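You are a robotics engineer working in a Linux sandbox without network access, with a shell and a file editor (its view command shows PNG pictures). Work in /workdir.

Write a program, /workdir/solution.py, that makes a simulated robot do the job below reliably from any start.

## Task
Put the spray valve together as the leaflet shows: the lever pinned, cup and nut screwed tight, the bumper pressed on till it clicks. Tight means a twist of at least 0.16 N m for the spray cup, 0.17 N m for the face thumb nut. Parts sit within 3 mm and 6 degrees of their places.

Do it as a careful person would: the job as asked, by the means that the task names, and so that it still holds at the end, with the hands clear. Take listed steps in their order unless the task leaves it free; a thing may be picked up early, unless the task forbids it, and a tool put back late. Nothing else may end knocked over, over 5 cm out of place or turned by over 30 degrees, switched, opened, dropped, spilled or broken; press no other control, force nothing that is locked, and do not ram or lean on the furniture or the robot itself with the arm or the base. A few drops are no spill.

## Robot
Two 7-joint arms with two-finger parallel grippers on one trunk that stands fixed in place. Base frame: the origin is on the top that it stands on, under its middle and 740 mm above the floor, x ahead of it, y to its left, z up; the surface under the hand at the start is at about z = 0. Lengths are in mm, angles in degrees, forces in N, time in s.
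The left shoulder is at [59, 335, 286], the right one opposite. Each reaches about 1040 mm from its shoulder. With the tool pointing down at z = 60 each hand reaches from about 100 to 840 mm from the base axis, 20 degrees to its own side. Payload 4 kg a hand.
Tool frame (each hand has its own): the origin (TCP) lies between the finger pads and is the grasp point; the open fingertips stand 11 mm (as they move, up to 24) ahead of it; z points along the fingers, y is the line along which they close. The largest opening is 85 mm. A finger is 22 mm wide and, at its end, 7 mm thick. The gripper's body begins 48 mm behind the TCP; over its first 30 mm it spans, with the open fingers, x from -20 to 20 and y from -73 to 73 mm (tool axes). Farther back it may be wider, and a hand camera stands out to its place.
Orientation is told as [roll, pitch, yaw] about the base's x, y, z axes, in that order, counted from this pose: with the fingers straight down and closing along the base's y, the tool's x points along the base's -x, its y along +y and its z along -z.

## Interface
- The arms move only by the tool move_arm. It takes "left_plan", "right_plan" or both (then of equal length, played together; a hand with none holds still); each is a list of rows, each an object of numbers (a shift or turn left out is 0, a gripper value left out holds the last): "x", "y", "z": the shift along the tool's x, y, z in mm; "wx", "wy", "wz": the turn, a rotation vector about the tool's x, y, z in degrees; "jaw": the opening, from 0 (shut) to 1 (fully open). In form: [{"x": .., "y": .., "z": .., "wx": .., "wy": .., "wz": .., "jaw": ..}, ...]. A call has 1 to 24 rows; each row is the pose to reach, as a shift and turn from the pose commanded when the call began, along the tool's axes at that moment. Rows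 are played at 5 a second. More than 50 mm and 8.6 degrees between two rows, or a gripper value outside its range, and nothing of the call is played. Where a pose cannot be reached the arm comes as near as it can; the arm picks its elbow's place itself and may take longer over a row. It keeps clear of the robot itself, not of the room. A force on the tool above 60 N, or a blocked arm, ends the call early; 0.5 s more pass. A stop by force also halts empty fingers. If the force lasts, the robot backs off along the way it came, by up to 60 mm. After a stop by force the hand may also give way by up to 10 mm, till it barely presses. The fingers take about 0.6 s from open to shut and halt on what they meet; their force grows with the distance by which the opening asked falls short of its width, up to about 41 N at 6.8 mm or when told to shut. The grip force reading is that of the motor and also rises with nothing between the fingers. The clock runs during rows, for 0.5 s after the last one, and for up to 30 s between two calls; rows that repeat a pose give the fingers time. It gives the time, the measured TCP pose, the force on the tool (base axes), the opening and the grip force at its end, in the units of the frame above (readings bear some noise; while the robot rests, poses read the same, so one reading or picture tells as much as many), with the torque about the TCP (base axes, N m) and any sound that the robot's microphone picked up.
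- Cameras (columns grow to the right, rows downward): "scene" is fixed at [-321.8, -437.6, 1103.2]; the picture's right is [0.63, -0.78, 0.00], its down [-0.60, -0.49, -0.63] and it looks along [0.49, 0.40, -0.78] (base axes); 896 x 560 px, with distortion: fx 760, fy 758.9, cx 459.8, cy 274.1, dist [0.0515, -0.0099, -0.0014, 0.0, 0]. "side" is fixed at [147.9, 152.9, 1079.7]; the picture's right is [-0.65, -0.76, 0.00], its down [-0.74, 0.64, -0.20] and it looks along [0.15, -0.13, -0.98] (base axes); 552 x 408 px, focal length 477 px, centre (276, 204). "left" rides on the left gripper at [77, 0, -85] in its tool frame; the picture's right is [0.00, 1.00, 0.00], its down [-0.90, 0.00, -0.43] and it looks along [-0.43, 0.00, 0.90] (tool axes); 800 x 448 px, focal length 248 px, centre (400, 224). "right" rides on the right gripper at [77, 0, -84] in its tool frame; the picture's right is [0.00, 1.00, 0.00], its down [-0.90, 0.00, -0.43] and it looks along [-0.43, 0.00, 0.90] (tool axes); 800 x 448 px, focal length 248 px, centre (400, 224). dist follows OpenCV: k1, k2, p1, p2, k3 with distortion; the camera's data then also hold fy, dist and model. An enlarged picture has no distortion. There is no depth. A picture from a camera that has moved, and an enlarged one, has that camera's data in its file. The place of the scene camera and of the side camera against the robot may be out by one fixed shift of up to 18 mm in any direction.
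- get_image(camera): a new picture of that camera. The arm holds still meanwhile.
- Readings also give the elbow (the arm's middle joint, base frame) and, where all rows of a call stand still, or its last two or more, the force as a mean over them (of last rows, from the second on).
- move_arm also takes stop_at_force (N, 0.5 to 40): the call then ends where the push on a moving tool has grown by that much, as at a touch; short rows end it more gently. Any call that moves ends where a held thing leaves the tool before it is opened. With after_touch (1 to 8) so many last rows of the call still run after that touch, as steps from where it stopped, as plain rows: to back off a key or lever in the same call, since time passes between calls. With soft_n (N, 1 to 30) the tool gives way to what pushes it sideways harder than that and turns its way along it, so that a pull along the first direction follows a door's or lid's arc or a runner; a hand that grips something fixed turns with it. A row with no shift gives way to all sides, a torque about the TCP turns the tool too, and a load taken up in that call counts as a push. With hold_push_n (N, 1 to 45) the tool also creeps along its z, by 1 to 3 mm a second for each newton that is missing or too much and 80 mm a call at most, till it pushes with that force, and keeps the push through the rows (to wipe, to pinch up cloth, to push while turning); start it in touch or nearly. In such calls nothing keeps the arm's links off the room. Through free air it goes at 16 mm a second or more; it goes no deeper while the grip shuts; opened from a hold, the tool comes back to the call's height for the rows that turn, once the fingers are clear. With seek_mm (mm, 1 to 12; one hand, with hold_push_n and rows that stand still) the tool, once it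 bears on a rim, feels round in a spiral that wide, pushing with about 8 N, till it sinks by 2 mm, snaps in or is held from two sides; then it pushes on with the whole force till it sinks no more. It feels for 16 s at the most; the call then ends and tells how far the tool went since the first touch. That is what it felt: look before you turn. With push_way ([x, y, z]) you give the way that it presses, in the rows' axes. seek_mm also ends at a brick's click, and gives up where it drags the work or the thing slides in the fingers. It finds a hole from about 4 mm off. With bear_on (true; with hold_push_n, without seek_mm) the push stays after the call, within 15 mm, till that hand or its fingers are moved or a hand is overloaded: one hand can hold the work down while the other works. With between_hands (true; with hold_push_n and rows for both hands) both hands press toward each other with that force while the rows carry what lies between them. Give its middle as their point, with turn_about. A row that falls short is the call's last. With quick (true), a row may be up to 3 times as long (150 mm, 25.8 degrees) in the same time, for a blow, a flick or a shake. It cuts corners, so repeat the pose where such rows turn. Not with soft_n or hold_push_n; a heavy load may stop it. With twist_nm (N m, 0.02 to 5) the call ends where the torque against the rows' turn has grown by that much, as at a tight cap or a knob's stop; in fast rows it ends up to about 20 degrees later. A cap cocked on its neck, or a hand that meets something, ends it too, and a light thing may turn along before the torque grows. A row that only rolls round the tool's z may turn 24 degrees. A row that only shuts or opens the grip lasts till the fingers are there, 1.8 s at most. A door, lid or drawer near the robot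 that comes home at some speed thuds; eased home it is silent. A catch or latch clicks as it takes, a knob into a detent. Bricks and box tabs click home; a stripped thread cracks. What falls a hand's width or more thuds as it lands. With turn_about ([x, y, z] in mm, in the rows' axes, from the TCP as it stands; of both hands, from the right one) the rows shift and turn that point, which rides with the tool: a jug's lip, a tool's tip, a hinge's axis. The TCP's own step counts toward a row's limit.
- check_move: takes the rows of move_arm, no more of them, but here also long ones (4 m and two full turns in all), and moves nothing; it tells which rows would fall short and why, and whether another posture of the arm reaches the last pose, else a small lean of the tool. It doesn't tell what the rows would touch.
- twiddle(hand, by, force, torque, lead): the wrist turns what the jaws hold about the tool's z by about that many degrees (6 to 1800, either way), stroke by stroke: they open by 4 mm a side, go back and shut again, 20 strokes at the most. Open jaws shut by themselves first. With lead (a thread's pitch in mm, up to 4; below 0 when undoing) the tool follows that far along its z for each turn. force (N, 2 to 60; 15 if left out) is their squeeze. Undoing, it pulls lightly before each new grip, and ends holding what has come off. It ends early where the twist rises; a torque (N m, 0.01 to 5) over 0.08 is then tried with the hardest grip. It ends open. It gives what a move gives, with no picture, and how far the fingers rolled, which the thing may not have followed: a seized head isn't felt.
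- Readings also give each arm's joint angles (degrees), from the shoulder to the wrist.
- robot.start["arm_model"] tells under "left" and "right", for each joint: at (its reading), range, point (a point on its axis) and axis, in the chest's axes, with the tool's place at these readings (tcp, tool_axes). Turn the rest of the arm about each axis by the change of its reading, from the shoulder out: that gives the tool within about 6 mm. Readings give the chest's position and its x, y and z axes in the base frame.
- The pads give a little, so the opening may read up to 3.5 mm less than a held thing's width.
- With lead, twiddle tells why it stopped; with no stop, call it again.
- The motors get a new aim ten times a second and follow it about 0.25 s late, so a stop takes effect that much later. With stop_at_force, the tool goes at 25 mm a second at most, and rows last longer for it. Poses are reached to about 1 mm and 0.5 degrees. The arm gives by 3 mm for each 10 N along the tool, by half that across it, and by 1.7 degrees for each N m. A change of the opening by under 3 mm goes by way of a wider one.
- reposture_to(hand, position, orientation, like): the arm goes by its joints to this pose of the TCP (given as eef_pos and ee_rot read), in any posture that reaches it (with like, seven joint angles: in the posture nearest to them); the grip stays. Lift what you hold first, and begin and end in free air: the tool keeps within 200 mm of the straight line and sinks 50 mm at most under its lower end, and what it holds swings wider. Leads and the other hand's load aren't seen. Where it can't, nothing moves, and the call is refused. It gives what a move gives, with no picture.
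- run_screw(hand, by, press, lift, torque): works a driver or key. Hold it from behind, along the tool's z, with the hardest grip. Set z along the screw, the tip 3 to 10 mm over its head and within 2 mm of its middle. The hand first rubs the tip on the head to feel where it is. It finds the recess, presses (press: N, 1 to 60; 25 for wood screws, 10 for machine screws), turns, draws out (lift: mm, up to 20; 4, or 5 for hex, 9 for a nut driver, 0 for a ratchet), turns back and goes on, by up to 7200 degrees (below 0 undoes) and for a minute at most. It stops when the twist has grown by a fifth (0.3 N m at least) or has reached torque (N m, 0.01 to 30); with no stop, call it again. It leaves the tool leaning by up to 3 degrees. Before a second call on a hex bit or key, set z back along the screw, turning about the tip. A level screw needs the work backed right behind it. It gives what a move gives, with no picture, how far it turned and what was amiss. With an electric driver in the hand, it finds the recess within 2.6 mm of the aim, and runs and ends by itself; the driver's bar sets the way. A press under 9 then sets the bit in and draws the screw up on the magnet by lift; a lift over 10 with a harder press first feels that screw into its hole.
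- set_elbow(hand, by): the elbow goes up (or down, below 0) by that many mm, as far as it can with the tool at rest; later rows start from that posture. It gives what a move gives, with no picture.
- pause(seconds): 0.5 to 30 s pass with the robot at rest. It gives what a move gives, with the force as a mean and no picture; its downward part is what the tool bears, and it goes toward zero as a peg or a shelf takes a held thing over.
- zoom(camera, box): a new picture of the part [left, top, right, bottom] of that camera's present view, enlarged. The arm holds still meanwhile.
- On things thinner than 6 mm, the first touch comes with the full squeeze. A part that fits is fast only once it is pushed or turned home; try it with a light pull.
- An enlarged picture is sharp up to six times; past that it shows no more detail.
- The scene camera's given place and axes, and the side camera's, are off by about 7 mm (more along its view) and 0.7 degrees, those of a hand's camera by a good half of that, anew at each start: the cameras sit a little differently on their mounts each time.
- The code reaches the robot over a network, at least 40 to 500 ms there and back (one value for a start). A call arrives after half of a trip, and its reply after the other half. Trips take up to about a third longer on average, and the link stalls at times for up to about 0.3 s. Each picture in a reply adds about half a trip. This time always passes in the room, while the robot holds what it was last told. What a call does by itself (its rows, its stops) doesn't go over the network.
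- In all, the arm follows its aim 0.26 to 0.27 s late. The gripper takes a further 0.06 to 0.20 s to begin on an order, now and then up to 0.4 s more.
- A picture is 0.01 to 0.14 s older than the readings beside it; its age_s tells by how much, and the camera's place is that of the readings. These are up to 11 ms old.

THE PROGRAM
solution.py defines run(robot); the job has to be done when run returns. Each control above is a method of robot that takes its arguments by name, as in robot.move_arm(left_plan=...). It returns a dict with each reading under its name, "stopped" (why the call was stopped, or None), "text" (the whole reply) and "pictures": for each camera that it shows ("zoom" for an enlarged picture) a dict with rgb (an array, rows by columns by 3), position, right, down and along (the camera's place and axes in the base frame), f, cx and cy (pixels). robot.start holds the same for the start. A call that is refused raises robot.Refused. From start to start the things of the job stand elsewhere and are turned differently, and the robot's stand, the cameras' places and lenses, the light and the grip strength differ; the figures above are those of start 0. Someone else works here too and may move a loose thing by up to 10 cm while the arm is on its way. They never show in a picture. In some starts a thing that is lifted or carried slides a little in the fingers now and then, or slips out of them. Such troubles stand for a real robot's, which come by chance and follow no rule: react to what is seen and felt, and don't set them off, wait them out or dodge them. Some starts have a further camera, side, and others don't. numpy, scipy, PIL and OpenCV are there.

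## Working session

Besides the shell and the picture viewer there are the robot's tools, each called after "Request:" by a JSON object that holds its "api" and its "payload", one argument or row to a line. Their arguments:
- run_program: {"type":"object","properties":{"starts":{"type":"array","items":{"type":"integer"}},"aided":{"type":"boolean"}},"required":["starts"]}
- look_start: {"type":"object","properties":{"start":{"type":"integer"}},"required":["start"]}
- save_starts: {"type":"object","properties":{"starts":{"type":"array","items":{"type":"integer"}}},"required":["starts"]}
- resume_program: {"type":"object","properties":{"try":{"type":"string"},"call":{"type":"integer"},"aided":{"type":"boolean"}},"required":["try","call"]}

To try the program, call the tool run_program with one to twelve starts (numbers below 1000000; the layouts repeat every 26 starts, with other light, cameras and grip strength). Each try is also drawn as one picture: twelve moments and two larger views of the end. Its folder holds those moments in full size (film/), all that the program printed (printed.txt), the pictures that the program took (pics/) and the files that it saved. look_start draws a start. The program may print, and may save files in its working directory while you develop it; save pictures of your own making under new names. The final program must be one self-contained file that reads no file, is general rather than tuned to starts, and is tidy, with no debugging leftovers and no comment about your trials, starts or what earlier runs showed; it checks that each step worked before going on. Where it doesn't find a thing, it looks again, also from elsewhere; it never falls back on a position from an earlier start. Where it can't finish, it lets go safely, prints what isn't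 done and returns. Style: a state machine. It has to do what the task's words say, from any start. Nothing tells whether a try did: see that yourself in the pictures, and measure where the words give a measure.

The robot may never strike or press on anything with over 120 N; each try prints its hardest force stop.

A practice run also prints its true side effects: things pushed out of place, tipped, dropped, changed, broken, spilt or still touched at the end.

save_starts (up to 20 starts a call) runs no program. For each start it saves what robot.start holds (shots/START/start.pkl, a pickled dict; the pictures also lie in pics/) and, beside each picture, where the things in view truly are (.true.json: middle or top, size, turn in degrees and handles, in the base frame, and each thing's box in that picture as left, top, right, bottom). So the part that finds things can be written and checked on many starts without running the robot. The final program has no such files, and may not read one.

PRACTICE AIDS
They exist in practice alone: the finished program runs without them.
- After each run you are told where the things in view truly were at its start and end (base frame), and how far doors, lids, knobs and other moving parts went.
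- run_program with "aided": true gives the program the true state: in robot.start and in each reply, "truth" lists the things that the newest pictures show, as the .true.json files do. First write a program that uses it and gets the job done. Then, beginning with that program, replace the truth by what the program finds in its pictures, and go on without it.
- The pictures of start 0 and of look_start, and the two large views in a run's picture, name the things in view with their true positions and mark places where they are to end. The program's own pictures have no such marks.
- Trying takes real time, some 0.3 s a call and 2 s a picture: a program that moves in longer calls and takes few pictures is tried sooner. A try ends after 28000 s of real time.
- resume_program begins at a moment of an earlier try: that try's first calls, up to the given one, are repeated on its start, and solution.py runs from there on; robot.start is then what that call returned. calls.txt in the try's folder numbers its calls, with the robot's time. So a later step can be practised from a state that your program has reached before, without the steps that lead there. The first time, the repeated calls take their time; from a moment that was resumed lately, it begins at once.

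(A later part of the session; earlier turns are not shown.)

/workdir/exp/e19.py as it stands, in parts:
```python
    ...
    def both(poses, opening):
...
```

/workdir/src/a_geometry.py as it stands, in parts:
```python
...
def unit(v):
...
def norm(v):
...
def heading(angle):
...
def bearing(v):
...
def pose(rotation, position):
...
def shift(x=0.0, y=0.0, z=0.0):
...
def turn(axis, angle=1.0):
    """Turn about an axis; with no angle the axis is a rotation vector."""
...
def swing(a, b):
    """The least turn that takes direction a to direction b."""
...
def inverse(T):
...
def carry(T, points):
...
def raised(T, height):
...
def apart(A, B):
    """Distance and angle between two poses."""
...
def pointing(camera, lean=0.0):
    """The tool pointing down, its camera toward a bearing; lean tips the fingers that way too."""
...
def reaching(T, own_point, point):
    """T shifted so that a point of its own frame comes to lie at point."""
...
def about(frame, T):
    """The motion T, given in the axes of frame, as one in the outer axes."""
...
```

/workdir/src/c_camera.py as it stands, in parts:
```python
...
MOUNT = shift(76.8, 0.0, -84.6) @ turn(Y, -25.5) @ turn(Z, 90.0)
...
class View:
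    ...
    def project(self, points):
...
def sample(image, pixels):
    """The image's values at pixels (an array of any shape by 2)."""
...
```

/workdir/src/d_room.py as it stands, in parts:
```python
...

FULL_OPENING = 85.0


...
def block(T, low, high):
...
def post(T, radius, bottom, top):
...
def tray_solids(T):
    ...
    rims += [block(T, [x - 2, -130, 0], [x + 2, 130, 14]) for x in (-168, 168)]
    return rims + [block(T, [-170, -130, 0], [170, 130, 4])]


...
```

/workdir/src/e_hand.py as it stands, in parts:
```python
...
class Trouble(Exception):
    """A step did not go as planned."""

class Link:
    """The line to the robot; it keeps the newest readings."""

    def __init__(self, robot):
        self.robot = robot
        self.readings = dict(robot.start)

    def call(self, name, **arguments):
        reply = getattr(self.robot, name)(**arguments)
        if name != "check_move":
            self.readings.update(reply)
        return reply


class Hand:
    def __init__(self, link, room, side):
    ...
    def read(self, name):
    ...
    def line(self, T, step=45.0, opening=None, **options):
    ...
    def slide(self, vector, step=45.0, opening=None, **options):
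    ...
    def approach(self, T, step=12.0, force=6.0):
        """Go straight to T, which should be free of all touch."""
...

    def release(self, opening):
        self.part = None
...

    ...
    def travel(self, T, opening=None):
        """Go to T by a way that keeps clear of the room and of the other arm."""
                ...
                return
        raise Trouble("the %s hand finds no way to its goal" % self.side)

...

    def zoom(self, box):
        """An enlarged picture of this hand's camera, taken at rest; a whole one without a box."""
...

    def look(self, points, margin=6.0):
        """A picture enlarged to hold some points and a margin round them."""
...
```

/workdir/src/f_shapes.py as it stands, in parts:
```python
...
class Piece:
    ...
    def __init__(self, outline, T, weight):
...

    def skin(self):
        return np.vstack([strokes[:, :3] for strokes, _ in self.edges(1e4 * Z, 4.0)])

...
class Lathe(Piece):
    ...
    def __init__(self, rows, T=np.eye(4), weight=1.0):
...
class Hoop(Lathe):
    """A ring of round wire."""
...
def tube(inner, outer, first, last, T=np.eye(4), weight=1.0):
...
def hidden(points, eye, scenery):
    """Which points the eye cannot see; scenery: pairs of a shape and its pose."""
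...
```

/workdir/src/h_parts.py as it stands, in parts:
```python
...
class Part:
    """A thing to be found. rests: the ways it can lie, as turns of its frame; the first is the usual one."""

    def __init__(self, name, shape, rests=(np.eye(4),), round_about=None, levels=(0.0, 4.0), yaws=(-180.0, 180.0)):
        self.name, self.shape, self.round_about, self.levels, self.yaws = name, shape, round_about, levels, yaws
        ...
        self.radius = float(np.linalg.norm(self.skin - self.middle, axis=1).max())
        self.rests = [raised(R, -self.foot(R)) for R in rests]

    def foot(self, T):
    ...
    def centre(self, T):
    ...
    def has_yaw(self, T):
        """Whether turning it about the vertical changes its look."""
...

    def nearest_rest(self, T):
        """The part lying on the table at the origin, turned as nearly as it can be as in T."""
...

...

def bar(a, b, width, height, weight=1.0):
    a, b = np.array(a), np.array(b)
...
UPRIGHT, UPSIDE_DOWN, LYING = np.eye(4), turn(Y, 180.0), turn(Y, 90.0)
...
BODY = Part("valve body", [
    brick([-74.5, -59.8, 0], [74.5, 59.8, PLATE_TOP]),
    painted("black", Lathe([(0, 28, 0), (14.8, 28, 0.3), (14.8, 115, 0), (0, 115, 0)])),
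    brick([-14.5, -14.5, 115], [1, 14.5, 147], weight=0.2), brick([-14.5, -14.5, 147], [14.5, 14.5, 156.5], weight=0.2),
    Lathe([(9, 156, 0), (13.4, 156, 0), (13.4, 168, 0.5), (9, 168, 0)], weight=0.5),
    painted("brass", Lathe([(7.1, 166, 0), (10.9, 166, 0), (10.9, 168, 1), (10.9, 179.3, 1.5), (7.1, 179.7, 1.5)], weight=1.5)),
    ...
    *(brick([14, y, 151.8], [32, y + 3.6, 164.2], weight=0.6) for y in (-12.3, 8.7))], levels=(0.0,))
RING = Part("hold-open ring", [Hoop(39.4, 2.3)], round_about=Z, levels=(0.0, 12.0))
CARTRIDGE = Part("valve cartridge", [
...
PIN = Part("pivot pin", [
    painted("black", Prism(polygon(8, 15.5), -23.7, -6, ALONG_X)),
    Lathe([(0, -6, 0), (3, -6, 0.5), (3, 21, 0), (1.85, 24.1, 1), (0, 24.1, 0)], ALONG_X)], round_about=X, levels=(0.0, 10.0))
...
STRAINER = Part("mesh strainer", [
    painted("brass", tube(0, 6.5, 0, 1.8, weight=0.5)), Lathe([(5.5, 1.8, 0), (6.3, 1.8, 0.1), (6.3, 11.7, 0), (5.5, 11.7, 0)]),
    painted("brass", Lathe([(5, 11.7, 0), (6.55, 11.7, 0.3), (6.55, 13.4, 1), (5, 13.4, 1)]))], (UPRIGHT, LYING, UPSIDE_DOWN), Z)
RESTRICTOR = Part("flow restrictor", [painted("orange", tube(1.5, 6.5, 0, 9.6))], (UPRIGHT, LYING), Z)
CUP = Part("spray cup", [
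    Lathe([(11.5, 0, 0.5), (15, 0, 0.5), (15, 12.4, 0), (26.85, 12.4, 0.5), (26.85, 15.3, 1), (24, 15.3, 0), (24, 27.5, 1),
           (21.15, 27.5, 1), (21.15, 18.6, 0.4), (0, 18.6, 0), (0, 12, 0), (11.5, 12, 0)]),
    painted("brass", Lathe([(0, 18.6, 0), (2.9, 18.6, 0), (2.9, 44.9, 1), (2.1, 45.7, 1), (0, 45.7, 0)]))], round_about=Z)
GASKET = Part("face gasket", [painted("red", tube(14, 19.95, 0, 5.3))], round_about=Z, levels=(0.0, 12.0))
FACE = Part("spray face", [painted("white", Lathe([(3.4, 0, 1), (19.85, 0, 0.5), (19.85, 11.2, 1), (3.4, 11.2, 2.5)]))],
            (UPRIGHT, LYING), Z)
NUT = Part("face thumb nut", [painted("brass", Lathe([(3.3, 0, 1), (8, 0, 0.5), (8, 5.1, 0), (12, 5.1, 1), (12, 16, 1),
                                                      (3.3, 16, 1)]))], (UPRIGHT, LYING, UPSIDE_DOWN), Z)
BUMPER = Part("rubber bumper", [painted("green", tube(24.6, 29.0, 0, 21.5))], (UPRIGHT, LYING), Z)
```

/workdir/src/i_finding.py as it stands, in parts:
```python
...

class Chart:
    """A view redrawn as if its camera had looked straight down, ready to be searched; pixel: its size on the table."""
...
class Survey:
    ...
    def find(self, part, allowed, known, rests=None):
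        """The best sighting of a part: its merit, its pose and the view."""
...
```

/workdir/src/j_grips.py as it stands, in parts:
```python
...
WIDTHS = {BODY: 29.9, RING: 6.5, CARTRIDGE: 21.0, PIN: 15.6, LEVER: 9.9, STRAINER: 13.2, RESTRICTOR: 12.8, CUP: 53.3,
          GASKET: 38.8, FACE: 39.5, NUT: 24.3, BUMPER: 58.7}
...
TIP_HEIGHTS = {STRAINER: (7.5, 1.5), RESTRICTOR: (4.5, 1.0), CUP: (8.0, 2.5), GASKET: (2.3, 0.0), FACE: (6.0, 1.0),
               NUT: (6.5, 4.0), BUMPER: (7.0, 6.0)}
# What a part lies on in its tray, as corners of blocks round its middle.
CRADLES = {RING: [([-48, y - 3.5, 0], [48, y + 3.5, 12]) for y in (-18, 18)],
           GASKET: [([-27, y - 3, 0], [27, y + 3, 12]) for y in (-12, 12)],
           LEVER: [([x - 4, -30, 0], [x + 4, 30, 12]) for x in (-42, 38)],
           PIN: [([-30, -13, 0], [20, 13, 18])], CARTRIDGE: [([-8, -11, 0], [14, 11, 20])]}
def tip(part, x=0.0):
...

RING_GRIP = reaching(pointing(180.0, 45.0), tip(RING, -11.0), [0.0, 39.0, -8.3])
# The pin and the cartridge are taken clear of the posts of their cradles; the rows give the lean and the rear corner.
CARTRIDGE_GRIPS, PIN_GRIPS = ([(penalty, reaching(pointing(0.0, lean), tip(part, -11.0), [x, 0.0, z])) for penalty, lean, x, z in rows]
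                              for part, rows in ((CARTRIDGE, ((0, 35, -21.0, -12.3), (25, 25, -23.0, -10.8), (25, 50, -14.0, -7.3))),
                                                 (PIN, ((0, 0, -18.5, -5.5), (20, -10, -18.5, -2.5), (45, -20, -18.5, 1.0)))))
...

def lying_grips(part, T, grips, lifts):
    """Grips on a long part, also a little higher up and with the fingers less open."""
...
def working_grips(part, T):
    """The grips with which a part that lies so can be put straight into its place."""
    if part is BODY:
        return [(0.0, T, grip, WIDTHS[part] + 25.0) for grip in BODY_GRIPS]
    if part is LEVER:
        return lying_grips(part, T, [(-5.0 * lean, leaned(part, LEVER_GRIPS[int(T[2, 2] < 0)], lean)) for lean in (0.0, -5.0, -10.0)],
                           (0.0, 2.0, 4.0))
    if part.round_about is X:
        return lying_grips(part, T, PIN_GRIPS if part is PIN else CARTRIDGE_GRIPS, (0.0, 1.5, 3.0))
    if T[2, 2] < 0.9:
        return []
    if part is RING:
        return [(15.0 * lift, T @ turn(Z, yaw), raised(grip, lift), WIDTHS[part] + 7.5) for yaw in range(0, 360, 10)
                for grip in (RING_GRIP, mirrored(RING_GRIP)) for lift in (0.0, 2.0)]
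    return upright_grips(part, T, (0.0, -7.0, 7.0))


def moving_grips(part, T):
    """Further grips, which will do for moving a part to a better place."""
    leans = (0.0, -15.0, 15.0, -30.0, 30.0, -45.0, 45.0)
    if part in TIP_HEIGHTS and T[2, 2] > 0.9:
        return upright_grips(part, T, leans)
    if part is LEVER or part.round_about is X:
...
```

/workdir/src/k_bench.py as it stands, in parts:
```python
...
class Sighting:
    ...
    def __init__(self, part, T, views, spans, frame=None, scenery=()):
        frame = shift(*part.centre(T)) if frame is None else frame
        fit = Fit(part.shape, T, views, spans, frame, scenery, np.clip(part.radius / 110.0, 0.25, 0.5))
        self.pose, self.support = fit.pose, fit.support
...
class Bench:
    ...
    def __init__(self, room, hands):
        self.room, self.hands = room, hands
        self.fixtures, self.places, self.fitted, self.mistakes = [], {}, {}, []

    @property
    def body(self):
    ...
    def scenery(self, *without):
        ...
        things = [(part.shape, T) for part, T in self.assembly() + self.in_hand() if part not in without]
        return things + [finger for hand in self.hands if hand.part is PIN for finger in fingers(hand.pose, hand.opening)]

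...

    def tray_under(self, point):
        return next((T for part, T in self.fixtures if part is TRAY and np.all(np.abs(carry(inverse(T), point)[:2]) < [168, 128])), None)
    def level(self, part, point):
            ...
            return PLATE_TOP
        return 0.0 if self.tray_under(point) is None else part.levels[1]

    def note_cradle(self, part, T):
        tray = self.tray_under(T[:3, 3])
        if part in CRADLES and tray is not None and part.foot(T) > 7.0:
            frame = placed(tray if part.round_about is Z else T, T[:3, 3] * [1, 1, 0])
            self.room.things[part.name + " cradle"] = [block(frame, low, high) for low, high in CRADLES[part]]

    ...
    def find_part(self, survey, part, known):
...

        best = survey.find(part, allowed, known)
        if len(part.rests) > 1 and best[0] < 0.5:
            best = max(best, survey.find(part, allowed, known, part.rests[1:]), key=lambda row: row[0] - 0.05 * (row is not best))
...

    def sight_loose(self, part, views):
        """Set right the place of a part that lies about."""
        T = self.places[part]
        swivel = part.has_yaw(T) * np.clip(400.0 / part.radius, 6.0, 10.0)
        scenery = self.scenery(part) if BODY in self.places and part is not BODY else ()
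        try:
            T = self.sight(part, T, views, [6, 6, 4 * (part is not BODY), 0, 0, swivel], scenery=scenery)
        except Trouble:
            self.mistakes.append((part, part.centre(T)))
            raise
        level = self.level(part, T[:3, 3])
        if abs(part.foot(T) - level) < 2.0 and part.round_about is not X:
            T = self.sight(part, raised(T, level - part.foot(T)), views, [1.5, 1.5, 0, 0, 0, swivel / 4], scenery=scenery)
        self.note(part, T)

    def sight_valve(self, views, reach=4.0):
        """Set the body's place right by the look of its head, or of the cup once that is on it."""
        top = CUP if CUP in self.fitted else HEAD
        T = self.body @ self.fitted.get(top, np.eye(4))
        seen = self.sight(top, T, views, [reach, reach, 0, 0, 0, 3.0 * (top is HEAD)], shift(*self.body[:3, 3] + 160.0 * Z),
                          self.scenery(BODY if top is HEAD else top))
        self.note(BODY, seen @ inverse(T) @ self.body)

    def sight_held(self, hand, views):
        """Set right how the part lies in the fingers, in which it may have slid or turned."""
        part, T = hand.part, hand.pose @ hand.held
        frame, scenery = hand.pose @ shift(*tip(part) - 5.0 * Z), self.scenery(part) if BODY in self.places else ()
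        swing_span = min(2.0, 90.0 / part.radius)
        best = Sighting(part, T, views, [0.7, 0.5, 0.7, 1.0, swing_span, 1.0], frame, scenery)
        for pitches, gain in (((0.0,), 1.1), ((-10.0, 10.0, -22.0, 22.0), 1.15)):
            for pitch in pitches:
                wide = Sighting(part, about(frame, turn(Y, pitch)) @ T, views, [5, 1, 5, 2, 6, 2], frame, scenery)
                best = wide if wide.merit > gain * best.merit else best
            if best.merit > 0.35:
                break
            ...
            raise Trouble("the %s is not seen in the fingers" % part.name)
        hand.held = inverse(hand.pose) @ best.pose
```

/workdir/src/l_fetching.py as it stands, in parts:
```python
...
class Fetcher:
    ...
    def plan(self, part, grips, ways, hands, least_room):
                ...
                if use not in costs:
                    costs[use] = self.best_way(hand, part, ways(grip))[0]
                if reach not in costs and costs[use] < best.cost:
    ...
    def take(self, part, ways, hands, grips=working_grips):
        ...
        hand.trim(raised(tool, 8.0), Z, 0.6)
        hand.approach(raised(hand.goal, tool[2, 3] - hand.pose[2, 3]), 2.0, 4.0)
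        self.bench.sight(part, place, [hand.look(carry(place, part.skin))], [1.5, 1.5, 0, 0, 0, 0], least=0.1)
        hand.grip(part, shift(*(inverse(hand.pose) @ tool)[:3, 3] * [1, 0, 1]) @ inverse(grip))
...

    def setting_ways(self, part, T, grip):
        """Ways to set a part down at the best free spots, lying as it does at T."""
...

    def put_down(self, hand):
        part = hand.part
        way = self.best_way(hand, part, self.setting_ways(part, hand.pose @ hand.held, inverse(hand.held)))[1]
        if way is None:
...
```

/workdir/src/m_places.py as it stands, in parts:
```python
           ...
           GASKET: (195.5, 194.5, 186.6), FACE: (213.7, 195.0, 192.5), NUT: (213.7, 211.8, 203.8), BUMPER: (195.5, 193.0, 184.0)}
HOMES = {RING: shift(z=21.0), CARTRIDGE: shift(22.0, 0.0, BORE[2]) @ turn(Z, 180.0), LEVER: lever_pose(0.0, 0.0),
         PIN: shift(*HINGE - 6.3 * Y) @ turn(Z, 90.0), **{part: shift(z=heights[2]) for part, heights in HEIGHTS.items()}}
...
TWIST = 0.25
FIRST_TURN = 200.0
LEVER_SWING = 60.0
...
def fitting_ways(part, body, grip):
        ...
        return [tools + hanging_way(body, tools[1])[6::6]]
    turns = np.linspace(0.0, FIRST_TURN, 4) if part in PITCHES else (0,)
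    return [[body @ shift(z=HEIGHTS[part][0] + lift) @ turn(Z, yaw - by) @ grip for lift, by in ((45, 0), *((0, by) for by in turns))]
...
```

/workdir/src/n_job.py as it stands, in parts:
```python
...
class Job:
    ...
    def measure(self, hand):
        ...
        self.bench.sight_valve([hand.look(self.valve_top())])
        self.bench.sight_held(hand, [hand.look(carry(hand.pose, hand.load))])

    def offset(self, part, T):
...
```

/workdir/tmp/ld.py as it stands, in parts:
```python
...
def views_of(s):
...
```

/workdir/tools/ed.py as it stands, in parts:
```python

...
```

```bash
cd /workdir/tmp; cat > t1.py <<'EOF'
from ld import *
ims=[]
for n in (222,243):
    s=sight_at('044_start0',n,-1 if n==243 else 0)
    for v in views_of(s):
        c=v.project(STRAINER.centre(s['pose'])[None])[0].astype(int); x=np.clip(c[0]-150,0,500); y=np.clip(c[1]-150,0,148)
        ims.append(v.rgb[y:y+300,x:x+300,::-1])
cv2.imwrite('m.png',np.hstack(ims))
EOF
python t1.py
```

```text
(no output)
```

View /workdir/tmp/m.png

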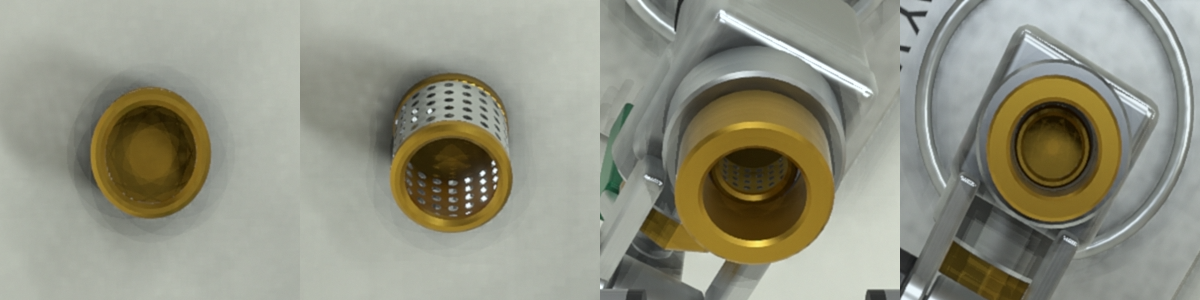

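```bash
cd /workdir; grep -n "copy\." src/*.py; cat > tmp/e1.py <<'EOF'
exec(open('tools/ed.py').read())
# ---- shapes, parts
sub('f','''    def skin(self):
        return np.vstack([strokes''','''    def moved(self, T):
        piece = copy.copy(self)
        piece.pose, piece.inverse = T @ self.pose, self.inverse @ inverse(T)
        return piece

    def skin(self):
        return np.vstack([strokes''')
sub('h','yaws=(-180.0, 180.0)):','yaws=(-180.0, 180.0), grain=0.25):')
sub('h','''        self.rests = [raised''','''        self.grain = np.clip(self.radius / 110.0, grain, 0.6)
        self.rests = [raised''')
between('h','    def nearest_rest(','def bar(','''    def resting(self, up):
        """The part on the table at the origin, with a direction of its own frame turned up."""
        R = swing(up, Z)
        return shift(*-self.centre(R)[:2], -self.foot(R)) @ R

    def reversed(self, T):
        return T @ about(shift(*self.middle), UPSIDE_DOWN)

    def solids(self, T):
        if self.round_about is Z:
            return [post(T, outline[:, 0].max(), outline[:, 2].min(), outline[:, 2].max()) for outline in self.outlines]
        return [block(T, outline.min(0), outline.max(0)) for outline in self.outlines]


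''')
sub('h','131.3]','130.6]')
sub('h','Hoop(39.4, 2.3)','Hoop(38.9, 2.3)')
sub('h','(UPRIGHT, LYING, UPSIDE_DOWN), Z)\nRESTRICTOR','(UPRIGHT, LYING), Z)\nRESTRICTOR')
sub('h','tube(1.5, 6.5, 0, 9.6)','tube(1.5, 6.4, 0, 9.6)')
sub('h','(0, 45.7, 0)]))], round_about=Z)','(0, 45.7, 0)]))],\n    (UPRIGHT, turn(Y, 103.0), turn(Y, 140.0)), Z)')
sub('h','(3.3, 16, 1)]))], (UPRIGHT, LYING, UPSIDE_DOWN), Z)','(3.3, 16, 1)]))], (UPRIGHT, LYING, turn(Y, 52.0), UPSIDE_DOWN), Z)')
sub('h','tube(24.6, 29.0, 0, 21.5))], (UPRIGHT, LYING), Z)','''tube(24.2, 28.4, 0, 22.0))], (UPRIGHT, LYING), Z, grain=0.6)
# The tops of these parts are dark on one circle and bright on another; their bottoms are bright on both.
MARKS = {FACE: (16.3, 12.0), STRAINER: (4.2, 5.7)}''')
sub('i','''class Chart:''','''def seems_reversed(part, T, views):
    """Whether the dark marks of a part's top are missing there, or are seen at its bottom."""
    votes = 0.0
    for view in views:
        facing = unit(view.eye - part.centre(T)) @ T[:3, 2]
        circles = [carry(T, [radius * heading(a) + (facing > 0) * part.high[2] * Z for a in range(0, 360, 4)]) for radius in MARKS[part]]
        dark, bright = (np.percentile(sample(view.rgb.max(2), view.project(circle)), 25) for circle in circles)
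        votes += facing ** 3 * np.clip(0.8 - dark / max(bright, 1.0), -0.2, 0.2)
    return votes < 0.0


class Chart:''')

# ---- hands
between('e','    def __init__(self, robot):','class Hand:','''    def __init__(self, robot):
        self.robot = robot
        self.readings, self.sounds = dict(robot.start), []

    def call(self, name, **arguments):
        reply = getattr(self.robot, name)(**arguments)
        self.readings.update(reply)
        self.sounds += [word.strip(",;.") for line in reply["text"].splitlines() if line.startswith("heard") for word in line.split()[1:]]
        return reply


''')
sub('e','''    def release(self, opening):''','''    def feed(self, way, length, slack, asides):
        """Slide on, giving way at each touch; where the load sticks, try again a little aside. Whether it got far enough."""
        start, gone, asides = self.goal, 0.0, list(asides)
        origin = self.pose[:3, 3]
        while True:
            self.slide((length - gone) * way, 1.0, stop_at_force=3.0)
            before, gone = gone, (self.pose[:3, 3] - origin) @ way
            if gone > length - slack:
                return True
            if gone < before + 1.0:
                self.slide(-gone * way, 6.0, stop_at_force=6.0)
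                if not asides:
                    return False
                self.line(shift(*asides.pop(0)) @ start, 3.0)
                gone = (self.pose[:3, 3] - origin) @ way

    def release(self, opening):''')
sub('e','''    def zoom(self, box):''','''    def watch(self, points, scenery):
        """Go to where the camera sees some points from the side, at a wide angle to the other hand's; whether it got there."""
        target, solids = points.mean(0), self.room.solids() + self.other.solids()
        other_sight = unit((self.other.pose @ MOUNT)[:3, 3] - target)

        def cost(T):
            eye = (T @ MOUNT)[:3, 3]
            effort = self.cost([T], self.opening, solids, 28.0, fingers=True)
            return effort + 150.0 * hidden(points, eye, scenery).mean() + 120.0 * max(unit(eye - target) @ other_sight, 0.0) ** 2

        poses = [shift(*target) @ pointing(camera) @ turn(X, -22.0 * side) @ shift(-10.0, -140.0 * side, -105.0)
                 for camera in range(0, 360, 20) for side in (1, -1)]
        for effort, k in sorted((cost(T), k) for k, T in enumerate(poses))[:3]:
            try:
                if effort < np.inf:
                    self.travel(poses[k])
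                    return True
            except NoWay:
                continue
        return False

    def zoom(self, box):''')
sub('e','''class Link:''','''class NoWay(Trouble):
    """A hand cannot get to a pose."""


class Link:''')
sub('e','raise Trouble("the %s hand finds no way','raise NoWay("the %s hand finds no way')

# ---- grips
sub('j','''# What a part lies on''','''# From where to where along its axis a round part is widest.
WAISTS = {STRAINER: (0.0, 13.4), RESTRICTOR: (0.0, 9.6), CUP: (12.4, 15.3), GASKET: (0.0, 5.3), FACE: (0.0, 11.2),
          NUT: (5.1, 16.0), BUMPER: (0.0, 22.0)}
# What a part lies on''')
sub('j','[0.0, 39.0, -8.3]','[0.0, 38.9, -8.3]')
sub('j','((0, 35, -21.0, -12.3), (25, 25, -23.0, -10.8), (25, 50, -14.0, -7.3))','((0, 35, -22.3, -12.3), (40, 28, -25.0, -11.3), (30, 45, -16.5, -11.0))')
sub('j','''def lying_grips(''','''def fallen_grips(part, T, lowest):
    """Grips on a round part that has fallen over; the fingers stay above a height on its axis."""
    waist, tilt = np.linspace(*WAISTS[part], 15)[:, None] * Z, np.degrees(np.arccos(np.clip(T[2, 2], -1.0, 1.0)))
    grips = []
    for slant, camera, depth, aside in itertools.product(range(45, 181, 15), (0.0, 180.0), (6.0, 3.0, 0.0, -3.0), range(-15, 16, 3)):
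        grip = reaching(pointing(180.0, slant) @ turn(Z, camera), tip(part, aside) - depth * Z, waist.mean(0))
        x, _, z = (carry(inverse(grip), waist) - tip(part)).T
        cover = np.mean((np.abs(x) < 10.5) & (z < -0.5))
        clear = carry(grip, [tip(part, -11.0), tip(part, 11.0)])[:, 2].min() >= lowest
        if clear and cover > 0.3 and abs(slant - tilt) < 50.0:
            grips.append((0.5 * abs(slant - tilt) + 60.0 * (1.0 - cover) + 0.1 * camera + 3.0 * (6.0 - depth) + abs(aside), grip))
    yaws = range(0, 360, 30) if tilt > 170.0 else (bearing(T[2, :3]),)
    return [(penalty, T @ turn(Z, yaw), grip, WIDTHS[part] + 12.0) for yaw in yaws for penalty, grip in grips]


def lying_grips(''')
between('j','    if T[2, 2] < 0.9:\n','def moving_grips','''    if part is RING:
        return [(15.0 * lift, T @ turn(Z, yaw), raised(grip, lift), WIDTHS[part] + 7.5) for yaw in range(0, 360, 10)
                for grip in (RING_GRIP, mirrored(RING_GRIP)) for lift in (0.0, 2.0, 4.5, 7.0)]
    return upright_grips(part, T, (0.0, -7.0, 7.0)) if T[2, 2] > 0.9 else fallen_grips(part, T, TIP_HEIGHTS[part][0])


''')
sub('j','''    if part in TIP_HEIGHTS and T[2, 2] > 0.9:
        return upright_grips(part, T, leans)''','''    if part in TIP_HEIGHTS:
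        return upright_grips(part, T, leans) if T[2, 2] > 0.9 else fallen_grips(part, T, -4.0)''')
open('/workdir/src/j_grips.py','a').write('''

def rest_for(part, grip):
    """How a part that is held so is best set down; a round one as near to upright as the tool allows."""
    back = -grip[:3, 2]
    if part.round_about is not Z:
        return part.resting(np.sign(back[2]) * Z)
    ups = [R[2, 2] * Z + abs(R[2, 0]) * unit(back * [1, 1, 0]) for R in part.rests]
    return part.resting(max(ups, key=lambda up: up[2] + 9.0 * min(up @ back - 0.6, 0.0)))
''')

# ---- bench
sub('k','np.clip(part.radius / 110.0, 0.25, 0.5))','part.grain)')
sub('k','''[], {}, {}, []
''','''[], {}, {}, []
        self.cradles, self.fallen = {}, set()
''')
sub('k','if hand.part is PIN for finger','if hand.part for finger')
sub('k','''    def tray_under(''','''    def note_loose(self, part, T=None):
        """A part is not on the body after all; T: where it is, if that is known."""
        self.fitted.pop(part, None)
        self.note(BODY, self.body)
        if T is not None:
            self.note(part, T)

    def tray_under(''')
sub('k','''        return 0.0 if self.tray_under(point) is None else part.levels[1]
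''','''        if self.tray_under(point) is None:
            return 0.0
        return part.levels[1] if norm((point - self.cradles.get(part, point))[:2]) < 12.0 else TRAY_FLOOR
''')
sub('k','''            self.room.things[part.name + " cradle"] = [''','''            self.cradles[part] = T[:3, 3]
            self.room.things[part.name + " cradle"] = [''')
sub('k','''        if part in CRADLES and tray is not None and part.foot(T) > 7.0:''','''        if part in CRADLES and tray is not None:''')
sub('d','FULL_OPENING = 85.0','FULL_OPENING = 85.0\nTRAY_FLOOR = 4.0')
sub('d','[170, 130, 4])]','[170, 130, TRAY_FLOOR])]')
sub('k','''        best = survey.find(part, allowed, known)
''','''        if part is BODY:
            whole = [piece.moved(T) for thing, T in [(BODY, np.eye(4)), *self.fitted.items()] for piece in thing.shape]
            merit, T, _ = survey.find(Part(BODY.name, whole, levels=(0.0,)), allowed, known)
            return merit, self.body if T is not None and BODY in self.places and max(apart(T, self.body)) < 4.0 else T
        best = survey.find(part, allowed, known)
''')
between('k','    def sight_loose(','    def sight_held(','''    def sight_loose(self, part, views):
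        """Set right the place of a part that lies about; one that has fallen may lean or be reversed."""
        T = self.places[part]
        swivel = part.has_yaw(T) * np.clip(400.0 / part.radius, 6.0, 10.0)
        frame = shift(*part.centre(T)) @ turn(Z, bearing(T[:3, 0]))
        pitch = 6.0 * (part.round_about is X and part.foot(T) < 7.0)
        scenery = self.scenery(part) if part is not BODY else ()
        if T[2, 2] < 0.9 and part.round_about is Z:
            self.fallen.add(part)
        best = Sighting(part, T, views, [6, 6, 4 * (part is not BODY), 0, pitch, swivel], frame, scenery)
        if part is not BODY and (part in self.fallen or best.merit < SURE):
            for start in [best.pose, T] + [part.reversed(T)] * (part is NUT):
                leaning = Sighting(part, start, views, [5, 5, 4, 10, 10, swivel], frame, scenery)
                best = leaning if leaning.merit > 1.2 * best.merit else best
        if best.merit < (0.25 if part is BODY else DOUBTFUL):
            self.mistakes.append((part, part.centre(T)))
            raise Trouble("the %s is not seen where it should be" % part.name)
        T, level = best.pose, self.level(part, best.pose[:3, 3])
        if 0.1 < abs(part.foot(T) - level) < 2.0:
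            T = Sighting(part, raised(T, level - part.foot(T)), views, [1.5, 1.5, 0, 0, 0, swivel / 4], scenery=scenery).pose
        self.note(part, self.right_way_up(part, T, views))

    def right_way_up(self, part, T, views):
        return part.reversed(T) if part in MARKS and part in self.fallen and seems_reversed(part, T, views) else T

    def sight_valve(self, views):
        """Set the body's place right by the look of its head, or of the cup once that is on it."""
        top, body = CUP if CUP in self.fitted else HEAD, raised(self.body, -self.body[2, 3])
        T = body @ self.fitted.get(top, np.eye(4))
        seen = self.sight(top, T, views, [4, 4, 1.5 * (len(views) > 1), 0, 0, 3.0 * (top is HEAD)], shift(*body[:3, 3] + 160.0 * Z),
                          self.scenery(BODY if top is HEAD else top), 0.22)
        self.note(BODY, seen @ inverse(T) @ body)

''')
sub('k','''        best = Sighting(part, T, views, [0.7, 0.5, 0.7, 1.0, swing_span, 1.0], frame, scenery)''','''        best = Sighting(part, T, views, [*[0.6 * len(views)] * 3, 1.0, swing_span, 1.0], frame, scenery)''')
sub('k',"frame, scenery = hand.pose @ shift(*tip(part) - 5.0 * Z), self.scenery(part) if BODY in self.places else ()","frame, scenery = hand.pose @ shift(*tip(part) - 5.0 * Z), self.scenery(part)")
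sub('k','if best.merit > 0.35:','if best.merit > SURE:')
sub('k','hand.held = inverse(hand.pose) @ best.pose','hand.held = inverse(hand.pose) @ self.right_way_up(part, best.pose, views)')

# ---- fetching
sub('l','costs[use] = self.best_way(hand, part, ways(grip))[0]','costs[use] = self.best_way(hand, part, ways(grip))[0] if ways else 0.0')
sub('l','''        hand.approach(raised(hand.goal, tool[2, 3] - hand.pose[2, 3]), 2.0, 4.0)
''','''        hand.slide((tool - hand.pose)[2, 3] * Z, 1.5, stop_at_force=4.0)
        if (hand.pose - tool)[2, 3] > 2.5:
            raise Trouble("the fingers have met something at the %s" % part.name)
''')
sub('l','''        self.bench.sight_held(hand, [hand.look(carry(hand.pose, hand.load))])
''','')
between('l','    def setting_ways(','    def put_down(','''    def setting_ways(self, part, grip):
        """Ways to set a part down at the best free spots."""
        spots, rooms = self.bench.free_spots(part.radius + 12.0, (part.name,))
        spots = spots[np.argsort(0.1 * np.linalg.norm(spots - [330.0, 0.0, 0.0], axis=1) - np.minimum(rooms, 45.0))]
        return [[raised(tool, 45.0), tool] for spot in spots[:40:13] for yaw in range(0, 360, 45)
                for tool in [shift(*spot) @ turn(Z, yaw) @ rest_for(part, grip) @ grip]]

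    def set_aside(self, part):
        hands = [hand for hand in self.hands if not hand.part]
        self.put_down(self.lift(part, functools.partial(self.setting_ways, part), hands, moving_grips))

''')
sub('l','self.setting_ways(part, hand.pose @ hand.held, inverse(hand.held))','self.setting_ways(part, inverse(hand.held))')
sub('m','FIRST_TURN = 200.0','FIRST_TURN = 90.0')
sub('m','turns = np.linspace(0.0, FIRST_TURN, 4) if part in PITCHES else (0,)','turns = (0.0, FIRST_TURN / 2, FIRST_TURN) if part in PITCHES and grip[2, 2] < -0.95 else (0.0,)')
sub('m','RING: shift(z=21.0)','RING: shift(z=21.5)')
EOF
python tmp/e1.py; grep -n "def swing" -A8 src/a_geometry.py; grep -n "def sample" -A8 src/*.py
```

```text
src/c_camera.py:35:        view = copy.copy(self)
64:def swing(a, b):
65-    """The least turn that takes direction a to direction b."""
66-    axis = np.cross(a, b)
67-    if norm(axis) < 1e-9:
68-        axis = np.cross(a, X if abs(a[0]) < 0.9 else Y)
69-    return turn(unit(axis), angle_between(a, b))
70-
71-
72-def inverse(T):
src/c_camera.py:72:def sample(image, pixels):
src/c_camera.py-73-    """The image's values at pixels (an array of any shape by 2)."""
src/c_camera.py-74-    flat = np.clip(pixels, -1e4, 1e4).reshape(-1, 2).astype(np.float32)
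src/c_camera.py-75-    count = len(flat)
src/c_camera.py-76-    grid = np.zeros((-(-max(count, 1) // 1024) * 1024, 2), np.float32)
src/c_camera.py-77-    grid[:count] = flat
src/c_camera.py-78-    values = cv2.remap(image, grid.reshape(-1, 1024, 2), None, cv2.INTER_LINEAR, borderMode=cv2.BORDER_REPLICATE)
src/c_camera.py-79-    return values.reshape(len(grid), -1)[:count].reshape(pixels.shape[:-1] + image.shape[2:])
src/c_camera.py-80-
```

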